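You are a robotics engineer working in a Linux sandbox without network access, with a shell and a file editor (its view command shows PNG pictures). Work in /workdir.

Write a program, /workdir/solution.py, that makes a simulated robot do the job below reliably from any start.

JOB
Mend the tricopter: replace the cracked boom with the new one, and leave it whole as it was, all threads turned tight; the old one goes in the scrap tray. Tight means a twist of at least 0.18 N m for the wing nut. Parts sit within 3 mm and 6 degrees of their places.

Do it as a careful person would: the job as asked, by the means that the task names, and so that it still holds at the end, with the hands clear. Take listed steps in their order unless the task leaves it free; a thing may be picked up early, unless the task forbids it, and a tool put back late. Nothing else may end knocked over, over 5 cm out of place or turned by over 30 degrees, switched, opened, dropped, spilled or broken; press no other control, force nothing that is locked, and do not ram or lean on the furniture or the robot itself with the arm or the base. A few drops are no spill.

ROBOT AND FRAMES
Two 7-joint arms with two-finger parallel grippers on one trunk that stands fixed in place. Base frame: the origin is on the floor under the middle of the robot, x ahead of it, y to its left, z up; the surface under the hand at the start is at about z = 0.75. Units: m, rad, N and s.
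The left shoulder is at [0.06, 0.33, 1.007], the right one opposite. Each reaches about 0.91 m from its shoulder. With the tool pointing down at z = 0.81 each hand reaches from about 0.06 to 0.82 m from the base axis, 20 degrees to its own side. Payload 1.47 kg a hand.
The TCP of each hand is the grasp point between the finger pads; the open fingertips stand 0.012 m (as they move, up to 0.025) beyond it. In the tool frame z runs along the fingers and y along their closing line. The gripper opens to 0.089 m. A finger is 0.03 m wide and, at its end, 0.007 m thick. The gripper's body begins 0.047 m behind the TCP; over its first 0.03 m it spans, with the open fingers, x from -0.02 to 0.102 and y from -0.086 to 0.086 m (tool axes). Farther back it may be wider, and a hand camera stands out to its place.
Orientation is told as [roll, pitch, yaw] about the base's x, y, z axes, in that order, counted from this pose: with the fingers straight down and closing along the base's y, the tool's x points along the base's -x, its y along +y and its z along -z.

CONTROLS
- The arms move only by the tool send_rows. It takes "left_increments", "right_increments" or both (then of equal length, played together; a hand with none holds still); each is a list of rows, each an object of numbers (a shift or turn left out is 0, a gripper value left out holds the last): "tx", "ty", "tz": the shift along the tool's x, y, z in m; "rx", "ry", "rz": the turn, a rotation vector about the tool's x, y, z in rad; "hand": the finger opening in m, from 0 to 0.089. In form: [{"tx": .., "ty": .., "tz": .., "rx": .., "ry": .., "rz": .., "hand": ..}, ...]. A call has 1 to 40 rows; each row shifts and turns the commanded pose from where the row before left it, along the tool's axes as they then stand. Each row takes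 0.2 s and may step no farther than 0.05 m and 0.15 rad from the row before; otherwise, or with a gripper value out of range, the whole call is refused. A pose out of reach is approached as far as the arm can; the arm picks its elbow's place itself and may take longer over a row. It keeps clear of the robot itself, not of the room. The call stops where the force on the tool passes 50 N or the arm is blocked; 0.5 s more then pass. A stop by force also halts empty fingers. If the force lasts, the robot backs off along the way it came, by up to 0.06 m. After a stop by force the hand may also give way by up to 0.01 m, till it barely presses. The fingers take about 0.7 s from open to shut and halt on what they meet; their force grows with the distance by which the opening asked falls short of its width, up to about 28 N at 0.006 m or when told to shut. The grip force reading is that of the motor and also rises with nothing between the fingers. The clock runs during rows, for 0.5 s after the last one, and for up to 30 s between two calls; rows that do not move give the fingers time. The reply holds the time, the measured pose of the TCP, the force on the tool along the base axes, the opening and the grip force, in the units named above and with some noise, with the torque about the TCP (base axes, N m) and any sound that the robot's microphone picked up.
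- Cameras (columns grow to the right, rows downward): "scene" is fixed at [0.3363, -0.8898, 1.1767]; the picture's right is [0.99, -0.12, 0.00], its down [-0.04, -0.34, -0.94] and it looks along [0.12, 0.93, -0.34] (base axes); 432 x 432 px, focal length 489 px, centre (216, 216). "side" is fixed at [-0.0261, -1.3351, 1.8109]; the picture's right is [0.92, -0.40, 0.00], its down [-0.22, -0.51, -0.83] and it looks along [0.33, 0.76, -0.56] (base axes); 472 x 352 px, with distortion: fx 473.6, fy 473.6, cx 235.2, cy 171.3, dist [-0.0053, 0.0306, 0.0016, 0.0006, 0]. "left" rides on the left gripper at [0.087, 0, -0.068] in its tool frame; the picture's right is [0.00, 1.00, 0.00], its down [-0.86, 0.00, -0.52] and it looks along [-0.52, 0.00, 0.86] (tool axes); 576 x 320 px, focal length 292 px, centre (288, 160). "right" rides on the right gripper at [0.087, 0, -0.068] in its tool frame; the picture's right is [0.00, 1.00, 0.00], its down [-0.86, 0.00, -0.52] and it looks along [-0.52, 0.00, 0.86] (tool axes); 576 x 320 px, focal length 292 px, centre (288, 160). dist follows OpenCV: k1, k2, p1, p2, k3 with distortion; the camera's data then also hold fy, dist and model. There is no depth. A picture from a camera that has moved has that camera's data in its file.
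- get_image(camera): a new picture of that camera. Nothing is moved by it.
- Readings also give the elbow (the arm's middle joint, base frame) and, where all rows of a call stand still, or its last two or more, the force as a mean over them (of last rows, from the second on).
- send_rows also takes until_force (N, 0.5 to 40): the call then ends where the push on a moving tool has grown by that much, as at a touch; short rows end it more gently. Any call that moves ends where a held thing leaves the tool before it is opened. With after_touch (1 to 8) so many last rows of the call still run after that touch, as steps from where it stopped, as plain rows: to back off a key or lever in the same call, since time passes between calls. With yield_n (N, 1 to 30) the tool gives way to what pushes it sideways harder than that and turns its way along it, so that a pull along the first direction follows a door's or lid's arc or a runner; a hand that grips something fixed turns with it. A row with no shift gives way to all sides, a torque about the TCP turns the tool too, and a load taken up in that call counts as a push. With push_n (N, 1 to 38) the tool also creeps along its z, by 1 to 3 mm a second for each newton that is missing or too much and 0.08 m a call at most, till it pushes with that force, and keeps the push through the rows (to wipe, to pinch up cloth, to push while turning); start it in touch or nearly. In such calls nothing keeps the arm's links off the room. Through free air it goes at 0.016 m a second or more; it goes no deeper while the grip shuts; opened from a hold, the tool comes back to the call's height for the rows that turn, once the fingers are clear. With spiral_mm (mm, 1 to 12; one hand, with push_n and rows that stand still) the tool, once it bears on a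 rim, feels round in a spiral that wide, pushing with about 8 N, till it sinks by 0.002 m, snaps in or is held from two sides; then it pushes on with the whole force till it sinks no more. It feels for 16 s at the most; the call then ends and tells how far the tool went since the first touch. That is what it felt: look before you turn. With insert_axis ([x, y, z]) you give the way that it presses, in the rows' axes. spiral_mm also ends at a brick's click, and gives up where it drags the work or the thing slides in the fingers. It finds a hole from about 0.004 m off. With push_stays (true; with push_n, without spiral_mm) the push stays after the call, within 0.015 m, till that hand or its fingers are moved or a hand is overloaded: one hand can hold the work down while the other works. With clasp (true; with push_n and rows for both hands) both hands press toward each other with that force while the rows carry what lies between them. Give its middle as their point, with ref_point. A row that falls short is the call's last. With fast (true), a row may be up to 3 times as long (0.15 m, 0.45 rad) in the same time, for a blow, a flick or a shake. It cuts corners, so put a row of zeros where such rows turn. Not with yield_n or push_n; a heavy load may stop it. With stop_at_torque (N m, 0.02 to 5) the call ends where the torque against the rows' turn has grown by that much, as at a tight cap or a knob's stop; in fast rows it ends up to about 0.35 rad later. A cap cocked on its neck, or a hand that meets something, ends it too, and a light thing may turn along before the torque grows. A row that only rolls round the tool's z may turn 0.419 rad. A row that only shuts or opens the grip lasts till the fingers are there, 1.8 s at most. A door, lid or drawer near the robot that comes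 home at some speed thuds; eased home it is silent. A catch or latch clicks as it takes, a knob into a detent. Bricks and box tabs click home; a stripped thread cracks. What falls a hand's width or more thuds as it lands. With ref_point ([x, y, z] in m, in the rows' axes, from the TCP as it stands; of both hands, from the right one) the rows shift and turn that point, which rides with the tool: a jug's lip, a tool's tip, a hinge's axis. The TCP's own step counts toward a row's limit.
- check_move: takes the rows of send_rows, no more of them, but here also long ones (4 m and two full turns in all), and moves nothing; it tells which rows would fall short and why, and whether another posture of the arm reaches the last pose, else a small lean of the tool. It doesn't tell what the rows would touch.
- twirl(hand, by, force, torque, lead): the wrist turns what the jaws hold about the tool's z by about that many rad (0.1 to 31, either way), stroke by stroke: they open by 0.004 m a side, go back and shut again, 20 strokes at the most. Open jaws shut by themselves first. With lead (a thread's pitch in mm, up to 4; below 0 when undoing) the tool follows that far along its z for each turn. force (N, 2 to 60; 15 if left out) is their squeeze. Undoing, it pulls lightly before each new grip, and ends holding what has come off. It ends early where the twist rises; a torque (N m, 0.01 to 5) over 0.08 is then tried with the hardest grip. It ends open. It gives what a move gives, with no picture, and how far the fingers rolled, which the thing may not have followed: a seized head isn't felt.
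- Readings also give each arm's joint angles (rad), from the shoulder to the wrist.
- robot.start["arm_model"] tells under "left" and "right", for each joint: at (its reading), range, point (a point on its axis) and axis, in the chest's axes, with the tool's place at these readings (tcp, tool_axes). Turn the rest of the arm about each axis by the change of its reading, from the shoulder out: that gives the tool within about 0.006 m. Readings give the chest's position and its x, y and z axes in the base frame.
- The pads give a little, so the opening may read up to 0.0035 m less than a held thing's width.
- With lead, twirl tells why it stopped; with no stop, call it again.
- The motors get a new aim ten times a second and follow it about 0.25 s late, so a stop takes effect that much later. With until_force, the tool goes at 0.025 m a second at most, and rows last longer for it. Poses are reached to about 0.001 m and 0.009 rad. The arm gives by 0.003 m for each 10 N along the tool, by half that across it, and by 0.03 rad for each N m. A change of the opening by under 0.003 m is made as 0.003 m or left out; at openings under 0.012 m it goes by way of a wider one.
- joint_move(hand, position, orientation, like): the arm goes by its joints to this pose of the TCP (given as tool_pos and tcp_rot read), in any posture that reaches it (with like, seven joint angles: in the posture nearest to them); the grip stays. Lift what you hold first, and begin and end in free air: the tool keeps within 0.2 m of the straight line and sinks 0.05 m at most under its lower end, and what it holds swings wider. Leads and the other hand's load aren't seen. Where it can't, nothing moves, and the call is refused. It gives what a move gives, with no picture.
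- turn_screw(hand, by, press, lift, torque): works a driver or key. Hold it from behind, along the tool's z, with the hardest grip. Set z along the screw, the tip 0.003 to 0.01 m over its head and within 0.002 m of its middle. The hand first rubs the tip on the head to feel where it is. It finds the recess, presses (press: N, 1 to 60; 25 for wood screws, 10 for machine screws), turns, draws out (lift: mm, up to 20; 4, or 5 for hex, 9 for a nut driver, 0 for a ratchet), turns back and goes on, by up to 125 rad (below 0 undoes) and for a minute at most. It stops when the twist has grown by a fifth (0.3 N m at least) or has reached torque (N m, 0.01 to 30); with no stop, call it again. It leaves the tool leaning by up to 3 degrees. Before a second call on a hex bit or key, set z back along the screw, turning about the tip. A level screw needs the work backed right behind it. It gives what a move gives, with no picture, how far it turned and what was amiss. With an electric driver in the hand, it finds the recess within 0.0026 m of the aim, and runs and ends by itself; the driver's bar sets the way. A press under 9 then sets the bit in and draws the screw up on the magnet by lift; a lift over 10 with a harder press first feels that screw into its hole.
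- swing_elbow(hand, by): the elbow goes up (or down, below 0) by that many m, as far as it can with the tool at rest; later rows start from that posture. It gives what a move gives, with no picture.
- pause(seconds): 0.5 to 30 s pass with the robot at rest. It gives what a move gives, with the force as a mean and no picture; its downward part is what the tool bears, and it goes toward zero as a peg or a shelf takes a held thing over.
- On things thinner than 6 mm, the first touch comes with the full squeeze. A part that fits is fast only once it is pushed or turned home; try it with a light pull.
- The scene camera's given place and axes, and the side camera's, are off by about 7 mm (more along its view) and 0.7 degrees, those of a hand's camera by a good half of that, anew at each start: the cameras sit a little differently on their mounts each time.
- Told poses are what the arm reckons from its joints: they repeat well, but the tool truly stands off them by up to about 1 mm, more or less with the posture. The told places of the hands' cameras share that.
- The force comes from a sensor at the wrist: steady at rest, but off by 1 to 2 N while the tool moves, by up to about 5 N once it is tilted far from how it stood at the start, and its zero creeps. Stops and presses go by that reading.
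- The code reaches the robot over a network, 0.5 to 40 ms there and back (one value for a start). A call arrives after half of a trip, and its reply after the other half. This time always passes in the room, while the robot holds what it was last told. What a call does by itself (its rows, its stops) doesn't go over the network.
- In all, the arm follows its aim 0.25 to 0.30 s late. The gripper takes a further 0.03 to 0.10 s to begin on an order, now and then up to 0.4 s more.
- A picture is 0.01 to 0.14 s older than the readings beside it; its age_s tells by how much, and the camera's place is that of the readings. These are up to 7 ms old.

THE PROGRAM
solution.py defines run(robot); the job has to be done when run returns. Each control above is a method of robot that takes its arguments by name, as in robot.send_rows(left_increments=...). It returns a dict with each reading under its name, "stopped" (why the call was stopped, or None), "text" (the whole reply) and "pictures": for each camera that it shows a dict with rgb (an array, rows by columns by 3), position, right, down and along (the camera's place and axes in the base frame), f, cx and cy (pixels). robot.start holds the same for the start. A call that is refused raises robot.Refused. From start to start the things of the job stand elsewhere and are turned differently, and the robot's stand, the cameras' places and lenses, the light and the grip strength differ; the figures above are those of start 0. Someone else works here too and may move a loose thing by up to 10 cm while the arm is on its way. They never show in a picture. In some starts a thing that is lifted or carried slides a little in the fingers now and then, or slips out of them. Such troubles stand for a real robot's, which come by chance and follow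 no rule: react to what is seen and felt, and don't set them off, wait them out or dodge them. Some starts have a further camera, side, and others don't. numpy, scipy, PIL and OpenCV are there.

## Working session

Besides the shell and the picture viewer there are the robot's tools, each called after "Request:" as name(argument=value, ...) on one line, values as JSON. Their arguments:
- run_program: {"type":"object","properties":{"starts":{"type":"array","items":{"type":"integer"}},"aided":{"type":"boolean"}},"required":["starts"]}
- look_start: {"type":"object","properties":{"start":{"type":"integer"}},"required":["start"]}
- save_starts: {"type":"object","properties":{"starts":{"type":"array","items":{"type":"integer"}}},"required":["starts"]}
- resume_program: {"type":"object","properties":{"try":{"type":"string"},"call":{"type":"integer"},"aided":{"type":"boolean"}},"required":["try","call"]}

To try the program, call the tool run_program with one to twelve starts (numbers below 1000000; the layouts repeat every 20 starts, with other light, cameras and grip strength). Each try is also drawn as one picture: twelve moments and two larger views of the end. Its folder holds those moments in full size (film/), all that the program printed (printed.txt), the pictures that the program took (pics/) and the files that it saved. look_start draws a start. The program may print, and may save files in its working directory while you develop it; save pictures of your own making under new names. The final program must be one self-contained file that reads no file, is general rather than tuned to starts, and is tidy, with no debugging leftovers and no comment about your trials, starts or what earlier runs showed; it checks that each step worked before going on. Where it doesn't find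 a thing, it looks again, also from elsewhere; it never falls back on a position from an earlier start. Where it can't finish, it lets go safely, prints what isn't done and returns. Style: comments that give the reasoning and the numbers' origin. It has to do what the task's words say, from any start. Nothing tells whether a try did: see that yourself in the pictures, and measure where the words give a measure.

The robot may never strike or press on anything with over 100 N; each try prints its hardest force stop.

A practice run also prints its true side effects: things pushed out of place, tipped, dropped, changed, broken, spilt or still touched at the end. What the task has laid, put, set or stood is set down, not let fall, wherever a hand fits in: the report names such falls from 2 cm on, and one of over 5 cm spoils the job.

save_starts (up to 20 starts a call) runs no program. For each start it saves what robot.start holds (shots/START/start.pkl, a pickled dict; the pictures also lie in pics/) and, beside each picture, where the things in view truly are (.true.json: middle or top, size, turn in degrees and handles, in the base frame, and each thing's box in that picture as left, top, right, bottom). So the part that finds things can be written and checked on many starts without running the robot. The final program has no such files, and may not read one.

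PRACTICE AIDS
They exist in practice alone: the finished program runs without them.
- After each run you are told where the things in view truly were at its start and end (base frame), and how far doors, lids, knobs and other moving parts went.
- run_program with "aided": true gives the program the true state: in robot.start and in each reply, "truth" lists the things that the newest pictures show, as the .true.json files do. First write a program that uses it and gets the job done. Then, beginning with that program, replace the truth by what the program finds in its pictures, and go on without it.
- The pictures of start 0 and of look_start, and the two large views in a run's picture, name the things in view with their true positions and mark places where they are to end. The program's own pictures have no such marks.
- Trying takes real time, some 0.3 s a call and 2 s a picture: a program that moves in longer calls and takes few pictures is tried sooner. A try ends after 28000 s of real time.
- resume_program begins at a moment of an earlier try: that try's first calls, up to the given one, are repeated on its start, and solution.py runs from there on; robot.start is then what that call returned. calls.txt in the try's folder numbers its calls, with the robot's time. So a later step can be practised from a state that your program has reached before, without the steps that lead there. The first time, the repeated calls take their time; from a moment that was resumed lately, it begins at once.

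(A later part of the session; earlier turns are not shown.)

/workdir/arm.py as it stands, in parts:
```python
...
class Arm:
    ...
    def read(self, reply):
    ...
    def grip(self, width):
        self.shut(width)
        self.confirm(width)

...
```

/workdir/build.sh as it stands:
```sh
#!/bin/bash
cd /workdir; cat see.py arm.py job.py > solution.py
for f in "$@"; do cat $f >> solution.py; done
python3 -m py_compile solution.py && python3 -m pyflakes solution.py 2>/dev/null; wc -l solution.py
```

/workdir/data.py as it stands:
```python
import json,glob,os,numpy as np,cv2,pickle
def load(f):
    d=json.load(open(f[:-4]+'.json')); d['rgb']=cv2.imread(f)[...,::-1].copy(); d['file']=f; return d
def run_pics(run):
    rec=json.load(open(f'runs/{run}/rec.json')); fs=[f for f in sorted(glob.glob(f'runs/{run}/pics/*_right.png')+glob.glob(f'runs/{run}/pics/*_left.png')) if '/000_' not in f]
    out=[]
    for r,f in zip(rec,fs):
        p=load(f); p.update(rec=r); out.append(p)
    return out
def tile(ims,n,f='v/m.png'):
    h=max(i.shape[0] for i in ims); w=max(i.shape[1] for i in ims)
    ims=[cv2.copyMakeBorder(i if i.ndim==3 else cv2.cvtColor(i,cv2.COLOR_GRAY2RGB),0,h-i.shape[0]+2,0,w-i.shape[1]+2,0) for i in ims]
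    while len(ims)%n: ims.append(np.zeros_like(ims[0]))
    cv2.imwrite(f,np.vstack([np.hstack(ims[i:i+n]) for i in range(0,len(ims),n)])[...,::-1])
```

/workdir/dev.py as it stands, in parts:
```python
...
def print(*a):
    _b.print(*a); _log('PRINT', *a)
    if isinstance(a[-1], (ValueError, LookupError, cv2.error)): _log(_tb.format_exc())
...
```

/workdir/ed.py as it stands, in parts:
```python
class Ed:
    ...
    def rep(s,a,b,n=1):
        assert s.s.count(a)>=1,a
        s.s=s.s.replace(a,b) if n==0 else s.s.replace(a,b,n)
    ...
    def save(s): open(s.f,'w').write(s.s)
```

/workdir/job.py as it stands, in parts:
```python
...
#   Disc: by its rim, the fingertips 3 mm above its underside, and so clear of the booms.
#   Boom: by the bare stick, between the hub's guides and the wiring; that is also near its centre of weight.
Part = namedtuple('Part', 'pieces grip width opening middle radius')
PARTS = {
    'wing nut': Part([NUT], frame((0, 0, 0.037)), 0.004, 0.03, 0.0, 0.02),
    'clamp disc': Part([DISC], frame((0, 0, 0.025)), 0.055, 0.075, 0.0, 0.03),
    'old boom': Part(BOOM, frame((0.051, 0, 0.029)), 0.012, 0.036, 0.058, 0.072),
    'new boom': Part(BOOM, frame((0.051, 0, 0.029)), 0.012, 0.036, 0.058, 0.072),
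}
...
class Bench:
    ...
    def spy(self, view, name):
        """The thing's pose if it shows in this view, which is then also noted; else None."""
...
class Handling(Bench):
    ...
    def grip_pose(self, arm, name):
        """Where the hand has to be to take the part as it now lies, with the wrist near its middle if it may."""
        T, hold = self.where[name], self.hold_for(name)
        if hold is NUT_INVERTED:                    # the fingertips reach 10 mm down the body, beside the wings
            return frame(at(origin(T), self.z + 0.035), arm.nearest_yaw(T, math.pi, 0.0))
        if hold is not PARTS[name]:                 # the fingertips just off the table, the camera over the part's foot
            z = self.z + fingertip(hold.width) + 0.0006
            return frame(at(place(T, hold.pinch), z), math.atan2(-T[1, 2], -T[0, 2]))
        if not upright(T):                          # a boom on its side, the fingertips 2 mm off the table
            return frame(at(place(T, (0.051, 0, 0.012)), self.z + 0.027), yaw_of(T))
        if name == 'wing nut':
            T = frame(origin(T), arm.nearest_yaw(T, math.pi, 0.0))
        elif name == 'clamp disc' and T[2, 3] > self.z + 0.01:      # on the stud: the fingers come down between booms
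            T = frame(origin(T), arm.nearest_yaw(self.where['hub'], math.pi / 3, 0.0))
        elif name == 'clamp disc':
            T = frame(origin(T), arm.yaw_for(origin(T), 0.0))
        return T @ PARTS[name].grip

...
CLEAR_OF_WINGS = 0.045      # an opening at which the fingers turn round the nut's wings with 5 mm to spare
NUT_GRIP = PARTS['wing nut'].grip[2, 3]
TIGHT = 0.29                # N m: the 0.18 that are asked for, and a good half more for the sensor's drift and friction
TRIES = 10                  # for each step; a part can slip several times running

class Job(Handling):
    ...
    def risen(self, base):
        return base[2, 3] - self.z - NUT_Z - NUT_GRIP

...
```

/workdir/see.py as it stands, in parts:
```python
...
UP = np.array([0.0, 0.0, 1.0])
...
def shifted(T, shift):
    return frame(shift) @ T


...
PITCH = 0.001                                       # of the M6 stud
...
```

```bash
            self.held = None
        return self.held is not None

    def leave_nut(self, base):
        arm = self.right
        arm.play(arm.toward(origin(base)))
        arm.release(CLEAR_OF_WINGS)

    # ---------------------------------------------------------------- taking apart

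    def parking(self, name):
        """A spot for the nut or the disc: near the hub, but off the booms' ways and, if need be, the left arm's."""
        hub = self.where['hub']
        cost = distances(origin(hub))
        for end in self.where.keys() & {'tray', 'new boom'}:
            cost = cost + 2 * np.clip(0.12 - distances(place(hub, (0.08, 0, 0)), self.middle(end)), 0, None)
        if self.scrapper(seat(hub)) is None:
            cost = cost + np.clip(0.75 - distances(self.left.shoulder), 0, None)
        return self.free_spot([self.right], PARTS[name].opening / 2 + 0.025, cost, name)

    def unscrew(self):
        """Turn the nut off the stud and end holding it; False if it is not on the stud.

        The stud stands 8 mm over the disc, which is 16 half turns at the most. From half way on the press is
        light, and after each stroke a pull tells if the nut is free.
        """
        arm = self.right
        base = self.pinch_nut(1.2)
        if base is None:
            return False
        if self.risen(base) < 0.004:
            self.bear(base, 15)
        elif self.nut_comes_off(base):
            return True
        turn = arm.wrist + math.pi / 2
        for stroke in range(24):
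            nearly = self.risen(base) > 0.004
            rows = arm.toward(origin(base) + (6 if nearly else 15) * self.give)
            breakaway = 0.5 * (stroke == 0)         # the first half radian goes slowly
            if arm.play(rows + arm.spin(breakaway, 0.1) + arm.spin(turn - breakaway)):
                raise Mishap('the wing nut does not turn')
            self.strokes = min(13, self.strokes + 1)
            if nearly and self.nut_comes_off(base):
                return True
            rise = PITCH * turn / (2 * math.pi) if self.risen(base) < 0.006 else 0
            base, turn = self.regrip(base, -math.pi, rise, stroke % 3 == 0), math.pi
        raise Mishap('the wing nut does not come off')

    def take_nut_off(self):
        arm = self.right
        p = self.parking('wing nut')
        if self.unscrew():
            self.lift(arm)
            self.park(arm, p, arm.yaw_for(p, 0.0))
        else:                                       # it has fallen, and has to be found
            self.where.setdefault('wing nut', self.where['hub'])
            self.sight(arm, 'wing nut')

    def disc_on_stud(self):
        for wrist in (0.0, 0.8, 1.6, -0.8):
            T = self.spy(self.over_stud(HOVER, wrist), 'clamp disc')
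            if T is not None:
                return apart(origin(T), self.middle('hub')) < 0.005
        return False

    def take_disc_off(self):
        arm = self.right
        if self.disc_on_stud():
            p = self.parking('clamp disc')
            self.fetch(arm, 'clamp disc')
            self.disc_wrist = arm.wrist_at(origin(arm.pose), yaw_of(arm.pose))
            self.lift(arm)
            self.park(arm, p, arm.yaw_for(p, 0.0))
        else:
            self.sight(arm, 'clamp disc')

    def tray_goal(self, arm):
        """The hand's pose over the tray that lays the boom along it, as near its middle as the arm gets; or None.

        The boom is 134 mm by 34 in a tray of 192 by 92, and it is held 7 mm short of its middle.
        """
        tray, height = self.where['tray'], self.z + CARRY + PARTS['old boom'].grip[2, 3]
        reach = arm.reach(height) - 0.008
        spots = place(tray, box((-0.012, 0, 0.012), (-0.01, 0, 0.01), (0,)))
        p = min(spots, key=lambda p: apart(p, origin(tray)) + 9 * max(0, apart(p, arm.shoulder) + 0.007 - reach))
        yaw = arm.nearest_yaw(tray, math.pi, 0.0)
        p = p - 0.007 * heading(yaw)
        return frame(at(p, height), yaw) if apart(p, arm.shoulder) < reach else None

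    def scrapper(self, boom):
        """The arm that reaches both a boom at this pose and the tray, if there is one."""
        grip = boom @ PARTS['old boom'].grip
        for arm in self.arms:
            if self.tray_goal(arm) is not None and apart(origin(grip), arm.shoulder) < 0.69 and \
                    (arm is self.right or abs(arm.wrist_at(origin(grip), yaw_of(grip))) < 2.8):
                return arm
        return None

    def across_tray(self, arm, height):
        """Measure the tray from above and give that view. With the camera across it, both its ends are in sight."""
        for _ in range(4):
            tray = self.where['tray']
            yaw = arm.nearest_yaw(tray @ turned(math.pi / 2), math.pi, 0.0)
            self.travel(arm, frame(arm.in_reach(at(origin(tray) + 0.03 * heading(yaw), self.z + height)), yaw))
            view = self.look(arm)
            T = self.spy(view, 'tray')
            if T is None:
                self.search(arm, 'tray')
            elif apart(origin(T), origin(tray)) < 0.02:
                return view
        raise Mishap('the tray cannot be made out')

    def in_tray(self, view):
        """Does wood show within the tray's walls? The boom's bare stick covers a twentieth of its floor."""
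        floor = box(np.arange(-0.09, 0.09, 0.002), np.arange(-0.044, 0.045, 0.002), (0.02,))
        inside = place(self.where['tray'], floor)
        return view.share(view.timber, inside) > 0.012 and view.share(view.red, inside) > 0.3

    def scrap_old_boom(self):
        name, grip = 'old boom', PARTS['old boom'].grip[2, 3]
        self.where.setdefault(name, seat(self.where['hub']))
        self.seats.discard(0)
        if self.scrapper(self.where[name]) is None:
            self.pass_on(name, min(self.arms, key=lambda arm: self.tray_goal(arm) is not None), self.middle('tray'))
        arm = self.scrapper(self.where[name])
        if arm is None:
            raise Mishap('the tray is out of reach')
        self.fetch(arm, name)
        self.lift(arm)
        self.across_tray(arm, CARRY + grip)
        goal = self.tray_goal(arm)
        if goal is None:
            raise Mishap('the tray is out of reach')
        self.travel(arm, goal)
        self.set_down(arm, self.z + TRAY_FLOOR + grip)
        if not self.in_tray(self.across_tray(arm, HOVER + 0.02)):
            raise Mishap('the old boom is not in the tray')
        del self.where[name]

    # ---------------------------------------------------------------- putting together

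    def rivet_miss(self):
        """How far the new boom's rivet is from its place, in all three axes, where two views' rays meet; or None."""
        matrix, offset = np.zeros((3, 3)), np.zeros(3)
        for turn in (0.9, -0.9):
            view = self.over_hub(lambda hub: hub @ frame((0, 0, HOVER), turn))
            T = seat(self.where['hub'])
            uv = find_rivet(view, T)
            if uv is None:
                return None
            way = view.onto(uv, self.z) - view.eye
            across = np.eye(3) - np.outer(way, way) / (way @ way)
            matrix, offset = matrix + across, offset + across @ (view.eye - place(T, RIVET))
        return np.linalg.solve(matrix, offset)

    def fit_new_boom(self):
        """Lower the boom between the guides, let go, and see that its pin has gone into its hole.

        A pin that stands on the plate holds the rivet 6 mm high; the boom is then shifted by what is missing.
        """
        arm, name = self.right, 'new boom'
        to_hand = np.linalg.inv(self.fetch(arm, name))
        self.lift(arm)
        self.over_hub(lambda hub: seat(hub) @ frame((-0.012, 0, CARRY)) @ to_hand)
        goal = seat(self.where['hub']) @ to_hand
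        arm.go(shifted(goal, CARRY * UP))
        arm.go(shifted(goal, 0.02 * UP), 0.006, exact=True, until_force=5)
        for _ in range(4):
            arm.lower(goal[2, 3] - 0.005, 6.0, 0.02)
            grip = arm.pose
            arm.release(PARTS[name].opening)
            self.held, self.where[name] = None, seat(self.where['hub'])
            miss = self.rivet_miss()
            if miss is None or not -0.002 < miss[2] < 0.009:
                break
            if miss[2] < 0.0025 and math.hypot(*miss[:2]) < 0.0022:     # the job allows 3 mm
                del self.where[name]
                self.seats.add(0)
                return
            self.travel(arm, grip, exact=True)
            arm.grip(PARTS[name].width)
            self.held = name
            arm.go(arm.by(0.005 * UP), 0.002)
            arm.go(shifted(raised(grip, arm.aim[2, 3]), -at(miss, 0)), exact=True)
        raise Mishap('the new boom is not in its seat')

    def put_disc_back(self):
        """Lower the disc over the stud, turned as it was. The height at which it stops tells how that went.

        On the stud's top (20 mm high), it is tried again 1 or 2 mm to a side. Stopped 5 to 12 mm high, it lies on a
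        boom that has come out of its seat.
        """
        arm, name = self.right, 'clamp disc'
        if 0 not in self.seats:
            self.fit_new_boom()
        inside = self.fetch(arm, name)
        self.lift(arm)

        def hand_for(hub, height):
            wanted = frame(origin(hub), yaw_of(hub) + self.disc_yaw - yaw_of(inside))
            yaw = arm.nearest_yaw(wanted, math.pi / 3, self.disc_wrist) + yaw_of(inside)
            return frame(origin(hub) + height * UP, yaw) @ np.linalg.inv(inside)
        self.over_hub(lambda hub: hand_for(hub, CARRY))
        goal = hand_for(self.where['hub'], DISC_Z)
        for hop in np.vstack([np.zeros(3), ring(0.001, 0, 6), ring(0.002, 0, 12)]):
            arm.go(shifted(goal, hop + (STUD_Z - DISC_Z + 0.005) * UP), 0.005, exact=True)
            arm.lower(goal[2, 3] - 0.004, 3.0, 0.03)
            if arm.pose[2, 3] < goal[2, 3] + 0.005:
                break
            if arm.pose[2, 3] < goal[2, 3] + 0.012:
                self.where['new boom'] = seat(self.where['hub'])
                self.seats.discard(0)
                raise Mishap('the clamp disc stood high on the booms')
            arm.go(arm.by(0.005 * UP))
        else:
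            raise Mishap('the clamp disc does not go over the stud')
        arm.release(PARTS[name].opening)
        self.held, self.where[name] = None, raised(self.where['hub'], self.z + DISC_Z)
        if not self.disc_on_stud():
            raise Mishap('the clamp disc does not lie flat on the booms')

    def start_nut(self):
        """Set the nut on the stud and give it half a turn under a light press, until a pull shows that it holds."""
        arm, name = self.right, 'wing nut'
        inside = self.fetch(arm, name)
        self.lift(arm)
        self.over_stud(CARRY + NUT_GRIP, -math.pi / 2)
        yaw = yaw_of(arm.aim)
        top = frame(origin(self.where['hub']) + STUD_Z * UP, yaw) @ frame(-origin(inside))
        for hop in np.vstack([np.zeros(3), ring(0.001, 0, 6)]):
            arm.go(shifted(top, hop + 0.006 * UP), 0.005, exact=True)
            self.zero = arm.rest()
            if not arm.lower(top[2, 3] - 0.008, 3.0, 0.02):
                break
            base = frame(origin(arm.pose), yaw)
            arm.play(arm.toward(origin(base) + 4 * self.give) + arm.spin(-math.pi, 0.3))
            if self.nut_holds(base):
                self.held = None
                del self.where[name]
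                return shifted(base, min(0, 0.0065 - self.risen(base)) * UP)    # the thread begins 1.5 mm down
            arm.go(arm.by(0.005 * UP))
            arm.play(arm.spin(math.pi))
        raise Mishap('the wing nut does not take the thread')

    def screw_nut_on(self):
        """Run the nut down to two turns short of where it was, which leaves the disc free to be turned."""
        arm = self.right
        if 'wing nut' not in self.where:            # it has taken the thread already
            if self.nut_on_stud(0.0)[0] is not None:
                return
            self.take_nut_off()
        elif apart(self.middle('wing nut'), self.middle('hub')) < 0.04:     # it was lost over the stud
            self.take_nut_off()
        base = self.start_nut()
        for stroke in range(max(1, self.strokes - 4)):
            base = self.regrip(base, math.pi, -PITCH / 2, stroke % 3 == 0)
            rows = arm.toward(origin(base) + 12 * self.give) + arm.spin(arm.wrist - math.pi / 2)
            if arm.play(rows, stop_at_torque=0.22):
                break
        self.leave_nut(base)

    def square_disc(self):
        """The pull on the nut may have jogged the disc; from 2.5 of the 6 degrees that are allowed, turn it back."""
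        arm, name = self.right, 'clamp disc'
        for _ in range(3):
            seen = self.disc_on_stud()
            turn = wrap(yaw_of(self.where['hub']) + self.disc_yaw - yaw_of(self.where[name]), math.pi / 3)
            if not seen or abs(turn) < math.radians(2.5):
                return
            self.travel(arm, self.grip_pose(arm, name), PARTS[name].opening, exact=True)
            arm.grip(PARTS[name].width)
            arm.play(arm.spin(turn, 0.05))
            arm.release(PARTS[name].opening)

    def tighten_nut(self):
        base = self.pinch_nut(-math.pi / 2)
        if base is None:
            raise Mishap('the wing nut is not on the stud')
        for stroke in range(20):
            if self.tightening_stroke(base):
                return
            base = self.regrip(base, math.pi, -PITCH / 2 if self.risen(base) > 0.0003 else 0, stroke % 3 == 1)
        raise Mishap('the wing nut does not come tight')

    def tightening_stroke(self, base):
        """Turn on in short steps, reading the twist at rest after each; True once the nut is tight.

        A press of 20 N holds the tricopter on the table against about 0.5 N m. Nut, pads and arm together wind up
        by 1.1 N m a radian, so no step can overshoot by much. Once the twist grows, the stroke runs on to near the
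        wrist's end.
        """
        arm = self.right
        self.bear(base, 20)
        for _ in range(40):
            twist = arm.twist - self.slack
            if twist > TIGHT:
                arm.play(arm.spin(0.06))            # unwinds the arm, so that the fingers do not snap off the wings
                self.leave_nut(base)
                return True
            if arm.wrist > (1.5 if twist < 0.07 else 2.7):
                return False
            if arm.play(arm.spin(-np.clip((TIGHT + 0.02 - twist) / 1.1, 0.05, 0.27), 0.14)):
                raise Mishap('the wing nut is jammed')
        return False

    def inspect(self):
        nut, rise = self.nut_on_stud(0.0)
        if nut is None or rise > 0.003:
            raise Mishap('the wing nut is not down on the clamp disc')
        views = list(self.around(self.right, self.middle('hub')))
        for k in range(3):
            T = seat(self.where['hub'], k)
            if sum(taken(view, T) and not cracked(view, T) for view in views) < 2:
                raise Mishap('a sound boom is not seen in each seat')

    # ---------------------------------------------------------------- when things go wrong

    def recover(self):
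        """Leave both hands empty and in free air. What is still held is set down; what was lost is looked for later."""
        for arm in self.arms:
            arm.read(self.robot.pause(seconds=0.5))
            arm.aim = arm.pose
            if arm.width is not None and self.held is not None:
                self.put_aside(arm)
            elif arm.pose[2, 3] < self.z + HOVER + 0.03:
                if self.held is not None:
                    self.note_let_go(arm)
                arm.release(max(arm.gap + 0.012, 0.03))
                arm.go(frame(arm.in_reach(at(origin(arm.aim), self.z + HOVER + 0.03), 0.01), yaw_of(arm.aim)), 0.02)

    def persist(self, step):
        """Do a step, beginning it again after a mishap, a refused call or a picture that nothing can be made of."""
        troubles = (Mishap, self.robot.Refused, ValueError, LookupError, cv2.error)
        for _ in range(TRIES):
            try:
                step()
                return True
            except troubles as mishap:
                print('Trying again:', mishap)
            try:
                self.recover()
            except troubles as mishap:
                print('While clearing the hands:', mishap)
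        return False

    def finish(self, arm):
        """Set down whatever the hand may still hold, right where it is, and fold the arm away."""
        if arm.width is not None:
            arm.lower(self.z + 0.02, 3.0, 0.03)
            arm.release(min(0.089, arm.gap + 0.02))
            self.held = None
        self.withdraw(arm)


def run(robot):
    job = Job(robot)
    steps = [('feel the table', job.feel_table),
             ('find the parts', job.survey),
             ('take the wing nut off', job.take_nut_off),
             ('take the clamp disc off', job.take_disc_off),
             ('lay the cracked boom in the scrap tray', job.scrap_old_boom),
             ('fit the new boom', job.fit_new_boom),
             ('put the clamp disc back', job.put_disc_back),
             ('screw the wing nut on', job.screw_nut_on),
             ('turn the clamp disc as it was', job.square_disc),
             ('tighten the wing nut', job.tighten_nut),
             ('check the tricopter', job.inspect)]
    for i, (_, step) in enumerate(steps):
        if not job.persist(step):
            print('Not done: ' + '; '.join(what for what, _ in steps[i:]))
            break
    else:
        print('The tricopter is mended.')
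    for arm in (job.left, job.right):
        job.persist(lambda: job.finish(arm))
EOF
python3 - <<'E'
from ed import Ed
e=Ed('see.py')
e.rep('''def depth(mask):''','''def cheapest(cost, z):
    """The point at height z over the plan's cell with the least cost."""
    return at(GRID[np.unravel_index(cost.argmin(), cost.shape)], z)


def depth(mask):''')
e.rep("middle = at(GRID[np.unravel_index(inside.argmax(), inside.shape)], z)","middle = cheapest(-inside, z)")
e.save()
e=Ed('dev.py')
e.rep("f.name in vars(Job)","f.name in _NAMES")
e.rep("def _who():","_NAMES = set(dir(Job))\ndef _who():")
e.rep("_wrap(Job, 'rivet_misses', lambda o, j: _log('  rivet miss', [None if m is None else (m * 1000).round(1).tolist() for m in o]))","_wrap(Job, 'rivet_miss', lambda m, j: _log('  rivet miss', None if m is None else (m * 1000).round(1).tolist()))")
e.rep("(ValueError, cv2.error)","(ValueError, LookupError, cv2.error)")
e.save()
e=Ed('inj.py')
e.rep("raise Slip(","raise Mishap(")
e.save()
e=Ed('reg.py')
e.rep("shown(v,","v.shown(",0)
e.rep("find_nut(v,0.75,prior)","find_nut(v,0.75,prior,lambda q:apart(q,origin(T))<0.05)")
e.save()
e=Ed('a28.py'); e.rep("shown(v,","v.shown(",0); e.save()
e=Ed('a24.py'); e.rep("_,tips,op=j.locate_askew(name,[p['v'] for p in A])","_,tips,op=j.locate_askew(name,[p['v'] for p in A]) or (None,None,None)"); e.save()
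e=Ed('p0.py'); e.rep("job.left.resting=True","job.left.resting=True; job.arms=(job.right,job.left)"); e.save()
E
awk 'length>120 {print FILENAME": "FNR}' arm.py see.py job.py; ./build.sh; cat ed.py
```

```text
2172 solution.py
class Ed:
    def __init__(s,f): s.f=f; s.s=open(f).read()
    def rep(s,a,b,n=1):
        assert s.s.count(a)>=1,a
        s.s=s.s.replace(a,b) if n==0 else s.s.replace(a,b,n)
    def cut(s,a,b,new):
        i=s.s.index(a); j=s.s.index(b,i); s.s=s.s[:i]+new+s.s[j:]
    def save(s): open(s.f,'w').write(s.s)
```

```bash
cd /workdir && python3 - <<'E'
from ed import Ed
e=Ed('job.py')
e.rep("between the hub's guides and the wiring; that is also near its centre of weight.","between the hub's guides and the wiring.")
e.rep("# the fingertips reach 10 mm down the body, beside the wings","# the fingertips 10 mm up, so that the pads cover its body")
e.rep("            self.strokes = min(13, self.strokes + 1)\n","            self.strokes = min(round(2 * THREAD / PITCH), self.strokes + 1)\n")
e.rep("return shifted(base, min(0, 0.0065 - self.risen(base)) * UP)    # the thread begins 1.5 mm down","return shifted(base, min(0, THREAD - self.risen(base)) * UP)")
e.rep("""        The stud stands 8 mm over the disc, which is 16 half turns at the most. From half way on the press is
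        light, and after each stroke a pull tells if the nut is free.""","""        Once it has risen 4 mm the press is light, and after each stroke a pull tells if the nut is free.""")
e.rep("NUT_GRIP = PARTS['wing nut'].grip[2, 3]\n","NUT_GRIP = PARTS['wing nut'].grip[2, 3]\nTHREAD = 0.0065             # the nut's way along the stud: the 8 mm that stand over the disc, less the lead-in\n")
e.rep("if self.risen(base) < 0.006 else 0","if self.risen(base) < THREAD - PITCH / 2 else 0")
e.save()
E
./build.sh; ls runs | tr '\n' ' ' | cut -c1-3000; for w in disc hub rivet; do timeout 170 python3 reg.py $w '043_*'; done
```

```text
2172 solution.py
002_start0 003_start0 004_start0 005_start0 006_start0 007_start0 008_start0 009_start0 010_start0 011_start0 012_start0 012_start3 013_start1 014_start1 015_start11 015_start13 015_start2 015_start7 016_start11 016_start2 017_start0 018_start0 018_start2 019_start11 019_start2 020_start17 021_start10 021_start2 022_start20 022_start21 022_start23 022_start24 022_start25 022_start26 022_start27 022_start28 022_start29 022_start32 022_start33 022_start34 027_start20 027_start22 027_start24 027_start27 027_start30 027_start31 027_start32 027_start35 027_start36 027_start37 027_start38 027_start39 028_start35 029_start37 030_start24 031_start36 032_start15 032_start21 032_start23 032_start24 032_start25 032_start26 032_start28 032_start29 032_start32 032_start35 032_start36 032_start37 033_start23 034_start0 034_start1 034_start10 034_start11 034_start2 034_start3 034_start4 034_start5 034_start6 034_start7 034_start8 034_start9 035_start10 035_start16 035_start19 036_start0 036_start10 036_start11 036_start12 036_start13 036_start14 036_start16 036_start17 036_start18 036_start4 036_start5 036_start6 037_start10 038_start10 039_start10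 040_start10 041_start10 042_start10 043_start0 043_start11 043_start17 043_start18 043_start21 043_start22 043_start23 043_start24 043_start25 043_start26 043_start28 043_start29 044_start22 045_start28 046_start14 
disc 369 missed 5 rms [0.5 0.5 0.3] p99 [5.1 5.2 1.2]
missed: ['043:11 402', '043:18 40', '043:18 41', '043:21 295', '043:26 13']
bad: [('043:0 11', [-3.5, 1.3, 0.8]), ('043:0 13', [-3.4, 1.1, 1.5]), ('043:0 20', [0.9, 3.4, 0.6]), ('043:0 23', [3.7, -1.2, 1.1]), ('043:0 26', [0.2, -3.7, 0.5]), ('043:0 29', [-0.5, -3.5, 0.8]), ('043:0 33', [-0.1, -5.6, 0.4]), ('043:0 35', [0.0, -4.9, 0.6]), ('043:0 38', [4.6, -1.5, 0.3]), ('043:0 41', [0.8, 3.2, 0.5]), ('043:0 44', [-4.2, 0.3, 0.6]), ('043:0 47', [-4.2, 0.2, 0.6])]
hub 315 missed 20 rms [0.5 0.5 0.3] p99 [4.5 4.2 0.8]
missed: ['043:17 13', '043:18 13', '043:18 16', '043:18 19', '043:18 22', '043:18 31', '043:18 34', '043:18 37', '043:18 40', '043:18 41', '043:18 127', '043:22 13', '043:22 16', '043:22 19', '043:22 22', '043:23 13', '043:24 109', '043:29 13', '043:29 16', '043:29 22']
bad: [('043:0 13', [-3.4, -1.0, 2.5]), ('043:0 20', [-0.5, 3.7, 0.8]), ('043:0 23', [3.8, 0.2, 0.9]), ('043:0 26', [1.6, -4.2, 0.7]), ('043:0 35', [2.2, -4.8, 0.6]), ('043:0 38', [4.7, 0.1, 0.5]), ('043:0 41', [-1.0, 2.8, 0.5]), ('043:0 44', [-3.7, -1.7, 0.7]), ('043:11 13', [-4.5, 2.2, -0.1]), ('043:11 16', [1.8, 4.2, 0.1]), ('043:11 19', [4.7, -2.6, 0.0]), ('043:11 22', [-1.0, -5.6, -0.1])]
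rivet 132 missed 2 rms [0.4 0.5 0.5] p99 [6.1 6.6 2.6]
missed: ['043:0 185', '043:23 214']
bad: [('043:0 185', [-42.1, 6.3, -4.7]), ('043:23 133', [-1.1, 6.5, -0.1]), ('043:23 137', [-0.1, 6.6, -0.6]), ('043:23 152', [-0.5, 4.8, 0.1]), ('043:23 156', [0.6, 5.7, -0.2]), ('043:25 242', [7.6, 8.6, -0.6]), ('043:28 151', [-2.3, -1.7, -0.1]), ('043:28 164', [2.3, 3.8, -0.4]), ('043:28 168', [2.3, 3.4, 0.0]), ('043:28 205', [-0.9, 2.6, 0.2]), ('043:28 205', [2.4, 0.9, 0.8])]
```

```bash
cd /workdir && cat > cmp.py <<'E'
import sys,glob,json,os,numpy as np,multiprocessing as mp,collections
from data import load
O={};N={}
exec(open('see_v7.py').read()+open('arm_v7.py').read()+open('job_v7.py').read(),O)
exec(open('see.py').read()+open('arm.py').read()+open('job.py').read(),N)
class A: pass
def mk(M,r):
    j=M['Job'].__new__(M['Job']); j.z=r['z']; j.where={k:np.array(v) for k,v in r['where'].items()}
    j.right,j.left=A(),A(); j.right.shoulder=np.array([.06,-.33,1.]); j.left.shoulder=np.array([.06,.33,1.]); j.arms=(j.right,j.left)
    j.seats={1,2} if any(s in r['tag'] for s in('scrap_old','fit_new')) else {0,1,2}
    return j
def one(run):
    out=[]
    fs=[f for f in sorted(glob.glob(f'runs/{run}/pics/*_right.png')+glob.glob(f'runs/{run}/pics/*_left.png')) if '/000_' not in f]
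    rec=json.load(open(f'runs/{run}/rec.json'))
    for r,f in zip(rec,fs[len(fs)-len(rec):]):
        if 'hub' not in r['where']: continue
        t=r['tag']; names=[]
        if 'over_hub' in t or 'calibrate' in t or 'regrip' in t: names=['hub'] if r['n']%2 else []
        elif 'tray' in t: names=['tray']
        elif 'nut' in t: names=['wing nut']
        elif 'disc' in t: names=['clamp disc']
        elif 'scrap' in t: names=['old boom']
        elif 'boom' in t: names=['new boom']
        elif 'survey' in t: names=['new boom','tray']
        if 'disc_on_stud' in t: names.append('clamp disc')
        p=load(f)
        for name in names:
            res=[]
            for M in (O,N):
                v=M['View'](p,np.array(r['mount']),r['gap']); res.append(mk(M,r).spy(v,name))
            a,b=res
            per={'wing nut':np.pi,'tray':np.pi,'clamp disc':np.pi/3}.get(name,2*np.pi)
            if a is None and b is None: k='none'
            elif a is None or b is None: k='old none' if a is None else 'new none'
            else:
                d=np.linalg.norm(a[:3,3]-b[:3,3]); y=abs(N['wrap'](N['yaw_of'](a)-N['yaw_of'](b),per)); k='same' if d<0.0004 and y<0.02 and abs(a[2,2]-b[2,2])<0.1 else 'diff %.1f %.1f %.1f %.1f'%(d*1000,np.degrees(y),a[2,2],b[2,2])
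            out.append((name,k,run,r['n']))
    return out
if __name__=='__main__':
    runs=[d[5:] for pat in sys.argv[1:] for d in sorted(glob.glob('runs/'+pat)) if os.path.exists(d+'/rec.json')]
    with mp.Pool(2) as P: R=sum(P.map(one,runs,1),[])
    print(collections.Counter((r[0],r[1][:4]) for r in R))
    for r in R:
        if r[1] not in('same','none'): print(r)
E
time timeout 560 python3 cmp.py '043_*' '04[4-6]_*' '032_*'
```

```text
Counter({('hub', 'same'): 344, ('clamp disc', 'none'): 199, ('clamp disc', 'same'): 183, ('wing nut', 'same'): 155, ('old boom', 'same'): 90, ('new boom', 'same'): 80, ('old boom', 'none'): 67, ('tray', 'same'): 51, ('new boom', 'none'): 31, ('wing nut', 'none'): 19, ('tray', 'none'): 9, ('wing nut', 'diff'): 7, ('hub', 'none'): 1})
('wing nut', 'diff 0.1 1.7 -1.0 -1.0', '043_start22', 250)
('wing nut', 'diff 0.3 1.7 -1.0 -1.0', '043_start22', 264)
('wing nut', 'diff 0.1 1.3 -1.0 -1.0', '043_start22', 283)
('wing nut', 'diff 0.1 2.1 -1.0 -1.0', '043_start22', 294)
('wing nut', 'diff 0.2 1.2 -1.0 -1.0', '043_start22', 387)
('wing nut', 'diff 0.1 1.6 -1.0 -1.0', '043_start22', 424)
('wing nut', 'diff 0.3 2.5 -1.0 -1.0', '043_start22', 438)
real	2m29.084s
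user	4m49.993s
sys	0m2.979s
```

```bash
cd /workdir && ./build.sh dev.py && cat sm.sh lg.sh
```

```text
2240 solution.py
#!/bin/bash
# sm.sh NNN : short summary of a batch
for d in runs/$1_*; do echo "== $d"; grep -E "PLAN|INJECTED|PRINT|rescue [a-z]+ [a-z]+ (True|False)|Error|MOVED" $d/log.txt | cut -c1-150; done
#!/bin/bash
# lg.sh run [from] [to] : compact log
awk -v a=${2:-0} -v b=${3:-9999} '$1>=a && $1<=b' runs/$1/log.txt | grep -v ' pic ' | sed 's/take_nut_off>//; s/take_disc_off>//; s/scrap_old_boom>//g; s/fit_new_boom>//; s/put_disc_back>//; s/screw_nut_on>//; s/survey>//; s/, /,/g; s/array//; s/np.float64//; s/  */ /g' | cut -c1-${W:-150}
```

Request:
run_program(starts=[40,41,42,43,44,45,46,47,48,49,50,51], aided=true)

```text
start 40: the program ran to its end; ended at 494 s after 328 calls; force stops 0; side effects: none; picture: runs/047_start40/film.png
truly, at the start (base frame, m): tricopter hub middle [0.412, -0.032, 0.769], turned -110.0 degrees; boom middle [0.51, -0.319, 0.774], turned 38.0 degrees; boom middle [0.515, -0.068, 0.774], turned -20.0 degrees; boom middle [0.425, 0.036, 0.774], turned 100.0 degrees; clamp disc middle [0.44, -0.042, 0.774], turned -110.0 degrees; wing nut middle [0.44, -0.042, 0.791], turned -110.0 degrees; cracked boom middle [0.379, -0.093, 0.774], turned -140.0 degrees; tri scrap top [0.623, 0.141, 0.754], turned 94.0 degrees; scrap tray middle [0.623, 0.141, 0.765], turned 94.0 degrees
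truly, at the end (base frame, m): tricopter hub middle [0.41, -0.029, 0.769], turned -110.0 degrees; boom middle [0.378, -0.091, 0.774], turned -139.0 degrees; boom middle [0.513, -0.066, 0.774], turned -19.0 degrees; boom middle [0.424, 0.039, 0.774], turned 100.0 degrees; clamp disc middle [0.437, -0.038, 0.774], turned -110.0 degrees; wing nut middle [0.438, -0.039, 0.791], turned -82.0 degrees; cracked boom middle [0.621, 0.141, 0.778], turned 94.0 degrees; tri scrap top [0.623, 0.141, 0.754], turned 94.0 degrees; receiver card middle [0.552, -0.585, 0.775], turned 180.0 degrees; receiver card middle [0.552, -0.623, 0.775], turned 180.0 degrees; receiver card middle [0.552, -0.661, 0.775], turned 180.0 degrees; card holder middle [0.552, -0.665, 0.757], turned -90.0 degrees; timer cover middle [0.649, -0.645, 0.769], turned -87.0 degrees
The tricopter is mended.

start 41: the program ran to its end; ended at 499 s after 345 calls; force stops 0; side effects: none; picture: runs/047_start41/film.png
truly, at the start (base frame, m): tricopter hub middle [0.65, -0.199, 0.769], turned -99.0 degrees; boom middle [0.684, -0.387, 0.774], turned -161.0 degrees; boom middle [0.757, -0.216, 0.774], turned -9.0 degrees; boom middle [0.651, -0.129, 0.774], turned 111.0 degrees; clamp disc middle [0.679, -0.203, 0.774], turned -99.0 degrees; wing nut middle [0.679, -0.203, 0.791], turned -99.0 degrees; cracked boom middle [0.629, -0.265, 0.774], turned -129.0 degrees; tri scrap top [0.68, 0.148, 0.754], turned -101.0 degrees; scrap tray middle [0.68, 0.148, 0.765], turned -101.0 degrees
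truly, at the end (base frame, m): tricopter hub middle [0.65, -0.199, 0.769], turned -99.0 degrees; boom middle [0.63, -0.266, 0.774], turned -128.0 degrees; boom middle [0.758, -0.215, 0.774], turned -8.0 degrees; boom middle [0.65, -0.13, 0.774], turned 112.0 degrees; clamp disc middle [0.679, -0.203, 0.774], turned -98.0 degrees; wing nut middle [0.679, -0.204, 0.791], turned -114.0 degrees; cracked boom middle [0.668, 0.156, 0.765], turned 81.0 degrees; tri scrap top [0.68, 0.148, 0.754], turned -101.0 degrees
Trying again: the part slipped out of the fingers
Trying again: the part slipped out of the fingers
The tricopter is mended.

start 42: the program ran to its end; ended at 500 s after 345 calls; force stops 0; side effects: none; picture: runs/047_start42/film.png
truly, at the start (base frame, m): tricopter hub middle [0.476, -0.065, 0.769], turned -107.0 degrees; boom middle [0.585, -0.264, 0.774], turned 135.0 degrees; boom middle [0.58, -0.097, 0.774], turned -17.0 degrees; boom middle [0.486, 0.004, 0.774], turned 103.0 degrees; clamp disc middle [0.504, -0.074, 0.774], turned -107.0 degrees; wing nut middle [0.504, -0.074, 0.791], turned -107.0 degrees; cracked boom middle [0.446, -0.128, 0.774], turned -137.0 degrees; tri scrap top [0.609, 0.187, 0.754], turned -100.0 degrees; scrap tray middle [0.609, 0.187, 0.765], turned -100.0 degrees
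truly, at the end (base frame, m): tricopter hub middle [0.476, -0.066, 0.769], turned -108.0 degrees; boom middle [0.445, -0.129, 0.774], turned -137.0 degrees; boom middle [0.58, -0.099, 0.774], turned -17.0 degrees; boom middle [0.487, 0.003, 0.774], turned 103.0 degrees; clamp disc middle [0.503, -0.075, 0.774], turned -108.0 degrees; wing nut middle [0.504, -0.075, 0.791], turned -110.0 degrees; cracked boom middle [0.61, 0.187, 0.778], turned 79.0 degrees; tri scrap top [0.61, 0.187, 0.754], turned -100.0 degrees
The tricopter is mended.

start 43: the program ran to its end; ended at 525 s after 343 calls; force stops 0; side effects: none; picture: runs/047_start43/film.png
truly, at the start (base frame, m): tricopter hub middle [0.51, -0.155, 0.769], turned -102.0 degrees; boom middle [0.641, -0.018, 0.774], turned 154.0 degrees; boom middle [0.616, -0.177, 0.774], turned -12.0 degrees; boom middle [0.514, -0.086, 0.774], turned 108.0 degrees; clamp disc middle [0.539, -0.161, 0.774], turned -102.0 degrees; wing nut middle [0.539, -0.161, 0.791], turned -102.0 degrees; cracked boom middle [0.486, -0.22, 0.774], turned -132.0 degrees; tri scrap top [0.732, 0.245, 0.754], turned -112.0 degrees
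truly, at the end (base frame, m): tricopter hub middle [0.507, -0.157, 0.769], turned -102.0 degrees; boom middle [0.484, -0.223, 0.774], turned -130.0 degrees; boom middle [0.614, -0.177, 0.774], turned -10.0 degrees; boom middle [0.511, -0.087, 0.774], turned 108.0 degrees; clamp disc middle [0.536, -0.162, 0.774], turned -102.0 degrees; wing nut middle [0.536, -0.163, 0.791], turned -94.0 degrees; cracked boom middle [0.733, 0.244, 0.778], turned -112.0 degrees; tri scrap top [0.733, 0.245, 0.754], turned -112.0 degrees; receiver card middle [0.602, -0.635, 0.775], turned 180.0 degrees; receiver card middle [0.602, -0.673, 0.775], turned 180.0 degrees; receiver card middle [0.602, -0.711, 0.775], turned 180.0 degrees
Trying again: the part slipped out of the fingers
The tricopter is mended.

start 44: the program ran to its end; ended at 488 s after 315 calls; force stops 0; side effects: none; picture: runs/047_start44/film.png
truly, at the start (base frame, m): tricopter hub middle [0.543, -0.132, 0.769], turned -144.0 degrees; boom middle [0.673, -0.412, 0.774], turned 113.0 degrees; boom middle [0.608, -0.22, 0.774], turned -54.0 degrees; boom middle [0.593, -0.083, 0.774], turned 66.0 degrees; clamp disc middle [0.561, -0.156, 0.774], turned -144.0 degrees; wing nut middle [0.561, -0.156, 0.791], turned -144.0 degrees; cracked boom middle [0.482, -0.164, 0.774], turned -174.0 degrees; tri scrap top [0.525, 0.119, 0.754], turned -92.0 degrees; scrap tray middle [0.525, 0.119, 0.765], turned -92.0 degrees
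truly, at the end (base frame, m): tricopter hub middle [0.538, -0.121, 0.769], turned -144.0 degrees; boom middle [0.476, -0.155, 0.774], turned -172.0 degrees; boom middle [0.603, -0.208, 0.774], turned -52.0 degrees; boom middle [0.588, -0.073, 0.774], turned 65.0 degrees; clamp disc middle [0.555, -0.145, 0.774], turned -142.0 degrees; wing nut middle [0.555, -0.145, 0.791], turned -105.0 degrees; cracked boom middle [0.525, 0.119, 0.778], turned -92.0 degrees; tri scrap top [0.526, 0.119, 0.754], turned -92.0 degrees; receiver card middle [0.552, -0.735, 0.775], turned 180.0 degrees; receiver card middle [0.552, -0.773, 0.775], turned 180.0 degrees
The tricopter is mended.

start 45: the program ran to its end; ended at 513 s after 342 calls; force stops 0; side effects: none; picture: runs/047_start45/film.png
truly, at the start (base frame, m): tricopter hub middle [0.428, -0.039, 0.769], turned -90.0 degrees; boom middle [0.591, -0.405, 0.774], turned -139.0 degrees; boom middle [0.537, -0.039, 0.774], turned 0.0 degrees; boom middle [0.417, 0.03, 0.774], turned 120.0 degrees; clamp disc middle [0.457, -0.039, 0.774], turned -90.0 degrees; wing nut middle [0.457, -0.039, 0.791], turned -90.0 degrees; cracked boom middle [0.417, -0.108, 0.774], turned -120.0 degrees; tri scrap top [0.617, 0.16, 0.754], turned 137.0 degrees; scrap tray middle [0.617, 0.16, 0.765], turned 137.0 degrees
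truly, at the end (base frame, m): tricopter hub middle [0.429, -0.04, 0.769], turned -88.0 degrees; boom middle [0.421, -0.109, 0.774], turned -118.0 degrees; boom middle [0.538, -0.037, 0.774], turned 1.0 degrees; boom middle [0.418, 0.029, 0.774], turned 120.0 degrees; clamp disc middle [0.458, -0.039, 0.774], turned -87.0 degrees; wing nut middle [0.458, -0.039, 0.791], turned -88.0 degrees; cracked boom middle [0.621, 0.158, 0.778], turned 137.0 degrees; tri scrap top [0.617, 0.16, 0.754], turned 137.0 degrees; receiver card middle [0.602, -0.635, 0.775], turned 180.0 degrees; receiver card middle [0.602, -0.673, 0.775], turned 180.0 degrees; receiver card middle [0.602, -0.711, 0.775], turned 180.0 degrees
The tricopter is mended.

start 46: the program ran to its end; ended at 476 s after 326 calls; force stops 0; side effects: none; picture: runs/047_start46/film.png
truly, at the start (base frame, m): tricopter hub middle [0.563, -0.224, 0.769], turned -142.0 degrees; boom middle [0.695, -0.467, 0.774], turned 128.0 degrees; boom middle [0.629, -0.31, 0.774], turned -52.0 degrees; boom middle [0.611, -0.174, 0.774], turned 68.0 degrees; clamp disc middle [0.58, -0.247, 0.774], turned -142.0 degrees; wing nut middle [0.58, -0.247, 0.791], turned -142.0 degrees; cracked boom middle [0.502, -0.258, 0.774], turned -172.0 degrees; tri scrap top [0.485, 0.076, 0.754], turned -126.0 degrees; scrap tray middle [0.485, 0.076, 0.765], turned -126.0 degrees; receiver card middle [0.602, -0.735, 0.775], turned 180.0 degrees; receiver card middle [0.602, -0.773, 0.775], turned 180.0 degrees; receiver card middle [0.602, -0.811, 0.775], turned 180.0 degrees
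truly, at the end (base frame, m): tricopter hub middle [0.563, -0.226, 0.769], turned -141.0 degrees; boom middle [0.504, -0.263, 0.774], turned -170.0 degrees; boom middle [0.631, -0.311, 0.774], turned -52.0 degrees; boom middle [0.611, -0.175, 0.774], turned 68.0 degrees; clamp disc middle [0.582, -0.249, 0.774], turned -139.0 degrees; wing nut middle [0.582, -0.249, 0.791], turned -112.0 degrees; cracked boom middle [0.487, 0.075, 0.778], turned -127.0 degrees; tri scrap top [0.485, 0.076, 0.754], turned -126.0 degrees
The tricopter is mended.

start 47: the program ran to its end; ended at 554 s after 347 calls; force stops 0; side effects: none; picture: runs/047_start47/film.png
truly, at the start (base frame, m): tricopter hub middle [0.644, 0.015, 0.769], turned -60.0 degrees; boom middle [0.638, -0.308, 0.774], turned -140.0 degrees; boom middle [0.738, 0.07, 0.774], turned 30.0 degrees; boom middle [0.6, 0.069, 0.774], turned 150.0 degrees; clamp disc middle [0.669, 0.03, 0.774], turned -60.0 degrees; wing nut middle [0.669, 0.03, 0.791], turned -60.0 degrees; cracked boom middle [0.67, -0.049, 0.774], turned -90.0 degrees; tri scrap top [0.738, 0.281, 0.754], turned -80.0 degrees
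truly, at the end (base frame, m): tricopter hub middle [0.644, 0.017, 0.769], turned -61.0 degrees; boom middle [0.67, -0.048, 0.774], turned -89.0 degrees; boom middle [0.738, 0.071, 0.774], turned 31.0 degrees; boom middle [0.601, 0.071, 0.774], turned 150.0 degrees; clamp disc middle [0.669, 0.031, 0.774], turned -60.0 degrees; wing nut middle [0.67, 0.031, 0.791], turned 80.0 degrees; cracked boom middle [0.743, 0.279, 0.778], turned 100.0 degrees; tri scrap top [0.738, 0.28, 0.754], turned -80.0 degrees; receiver card middle [0.652, -0.635, 0.775], turned 180.0 degrees
The tricopter is mended.

start 48: the program ran to its end; ended at 506 s after 331 calls; force stops 0; side effects: none; picture: runs/047_start48/film.png
truly, at the start (base frame, m): tricopter hub middle [0.553, -0.086, 0.769], turned -63.0 degrees; boom middle [0.555, -0.423, 0.774], turned 5.0 degrees; boom middle [0.65, -0.036, 0.774], turned 27.0 degrees; boom middle [0.512, -0.03, 0.774], turned 147.0 degrees; clamp disc middle [0.579, -0.073, 0.774], turned -63.0 degrees; wing nut middle [0.579, -0.073, 0.791], turned -63.0 degrees; cracked boom middle [0.576, -0.152, 0.774], turned -93.0 degrees; tri scrap top [0.646, 0.136, 0.754], turned -90.0 degrees; scrap tray middle [0.646, 0.136, 0.765], turned -90.0 degrees
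truly, at the end (base frame, m): tricopter hub middle [0.552, -0.085, 0.769], turned -61.0 degrees; boom middle [0.578, -0.151, 0.774], turned -89.0 degrees; boom middle [0.649, -0.035, 0.774], turned 27.0 degrees; boom middle [0.51, -0.03, 0.774], turned 148.0 degrees; clamp disc middle [0.578, -0.071, 0.774], turned -62.0 degrees; wing nut middle [0.578, -0.071, 0.791], turned 85.0 degrees; cracked boom middle [0.651, 0.143, 0.778], turned 91.0 degrees; tri scrap top [0.646, 0.136, 0.754], turned -90.0 degrees
Trying again: the part slipped out of the fingers
The tricopter is mended.

start 49: the program ran to its end; ended at 504 s after 347 calls; force stops 0; side effects: none; picture: runs/047_start49/film.png
truly, at the start (base frame, m): tricopter hub middle [0.449, -0.025, 0.769], turned -33.0 degrees; boom middle [0.699, -0.203, 0.774], turned -5.0 degrees; boom middle [0.509, 0.066, 0.774], turned 57.0 degrees; boom middle [0.386, 0.004, 0.774], turned 177.0 degrees; clamp disc middle [0.465, 0.0, 0.774], turned -33.0 degrees; wing nut middle [0.465, 0.0, 0.791], turned -33.0 degrees; cracked boom middle [0.501, -0.071, 0.774], turned -63.0 degrees; tri scrap top [0.67, 0.256, 0.754], turned -60.0 degrees; scrap tray middle [0.67, 0.256, 0.765], turned -60.0 degrees
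truly, at the end (base frame, m): tricopter hub middle [0.45, -0.018, 0.769], turned -33.0 degrees; boom middle [0.502, -0.064, 0.774], turned -62.0 degrees; boom middle [0.51, 0.073, 0.774], turned 56.0 degrees; boom middle [0.386, 0.009, 0.774], turned 179.0 degrees; clamp disc middle [0.465, 0.006, 0.774], turned -33.0 degrees; wing nut middle [0.466, 0.007, 0.791], turned 102.0 degrees; cracked boom middle [0.67, 0.256, 0.778], turned 120.0 degrees; tri scrap top [0.67, 0.256, 0.754], turned -60.0 degrees; receiver card middle [0.602, -0.635, 0.775], turned 180.0 degrees; receiver card middle [0.602, -0.673, 0.775], turned 180.0 degrees; receiver card middle [0.602, -0.711, 0.775], turned 180.0 degrees
The tricopter is mended.

start 50: the program ran to its end; ended at 484 s after 370 calls; force stops 0; side effects: none; picture: runs/047_start50/film.png
truly, at the start (base frame, m): tricopter hub middle [0.617, -0.194, 0.769], turned -119.0 degrees; boom middle [0.597, -0.444, 0.774], turned 134.0 degrees; boom middle [0.713, -0.247, 0.774], turned -29.0 degrees; boom middle [0.641, -0.129, 0.774], turned 91.0 degrees; clamp disc middle [0.643, -0.208, 0.774], turned -119.0 degrees; wing nut middle [0.643, -0.208, 0.791], turned -119.0 degrees; cracked boom middle [0.575, -0.25, 0.774], turned -149.0 degrees; tri scrap top [0.632, 0.067, 0.754], turned -54.0 degrees; scrap tray middle [0.632, 0.067, 0.765], turned -54.0 degrees
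truly, at the end (base frame, m): tricopter hub middle [0.616, -0.191, 0.769], turned -117.0 degrees; boom middle [0.577, -0.249, 0.774], turned -145.0 degrees; boom middle [0.713, -0.241, 0.774], turned -28.0 degrees; boom middle [0.64, -0.125, 0.774], turned 92.0 degrees; clamp disc middle [0.643, -0.205, 0.774], turned -117.0 degrees; wing nut middle [0.643, -0.204, 0.791], turned -118.0 degrees; cracked boom middle [0.633, 0.067, 0.778], turned 125.0 degrees; tri scrap top [0.632, 0.067, 0.754], turned -54.0 degrees
The tricopter is mended.

start 51: the program ran to its end; ended at 250 s after 158 calls; force stops 0; side effects: none; picture: runs/047_start51/film.png
truly, at the start (base frame, m): tricopter hub middle [0.684, -0.109, 0.769], turned -48.0 degrees; boom middle [0.521, -0.454, 0.774], turned -11.0 degrees; boom middle [0.765, -0.036, 0.774], turned 42.0 degrees; boom middle [0.63, -0.064, 0.774], turned 162.0 degrees; clamp disc middle [0.705, -0.089, 0.774], turned -48.0 degrees; wing nut middle [0.705, -0.089, 0.791], turned -48.0 degrees; cracked boom middle [0.722, -0.167, 0.774], turned -78.0 degrees; tri scrap top [0.666, 0.182, 0.754], turned -68.0 degrees; scrap tray middle [0.666, 0.182, 0.765], turned -68.0 degrees
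truly, at the end (base frame, m): tricopter hub middle [0.682, -0.109, 0.769], turned -47.0 degrees; boom middle [0.521, -0.454, 0.774], turned -11.0 degrees; boom middle [0.763, -0.036, 0.774], turned 41.0 degrees; boom middle [0.628, -0.065, 0.774], turned 161.0 degrees; clamp disc middle [0.459, -0.304, 0.756], turned -86.0 degrees; wing nut middle [0.535, -0.225, 0.761], turned 13.0 degrees; cracked boom middle [0.609, -0.315, 0.774], turned -176.0 degrees; tri scrap top [0.666, 0.182, 0.754], turned -68.0 degrees
Trying again: the part slipped out of the fingers
Trying again: something lies where the old boom was to be set down
While clearing the hands: something lies where the old boom was to be set down
Trying again: there is no free place on the table
While clearing the hands: something lies where the old boom was to be set down
Trying again: there is no free place on the table
While clearing the hands: there is no free place on the table
Trying again: there is no free place on the table
While clearing the hands: there is no free place on the table
Trying again: there is no free place on the table
While clearing the hands: there is no free place on the table
Trying again: there is no free place on the table
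While clearing the hands: there is no free place on the table
Trying again: there is no free place on the table
While clearing the hands: there is no free place on the table
Trying again: there is no free place on the table
While clearing the hands: there is no free place on the table
Trying again: there is no free place on the table
While clearing the hands: there is no free place on the table
Not done: lay the cracked boom in the scrap tray; fit the new boom; put the clamp disc back; screw the wing nut on; turn the clamp disc as it was; tighten the wing nut; check the tricopter
```

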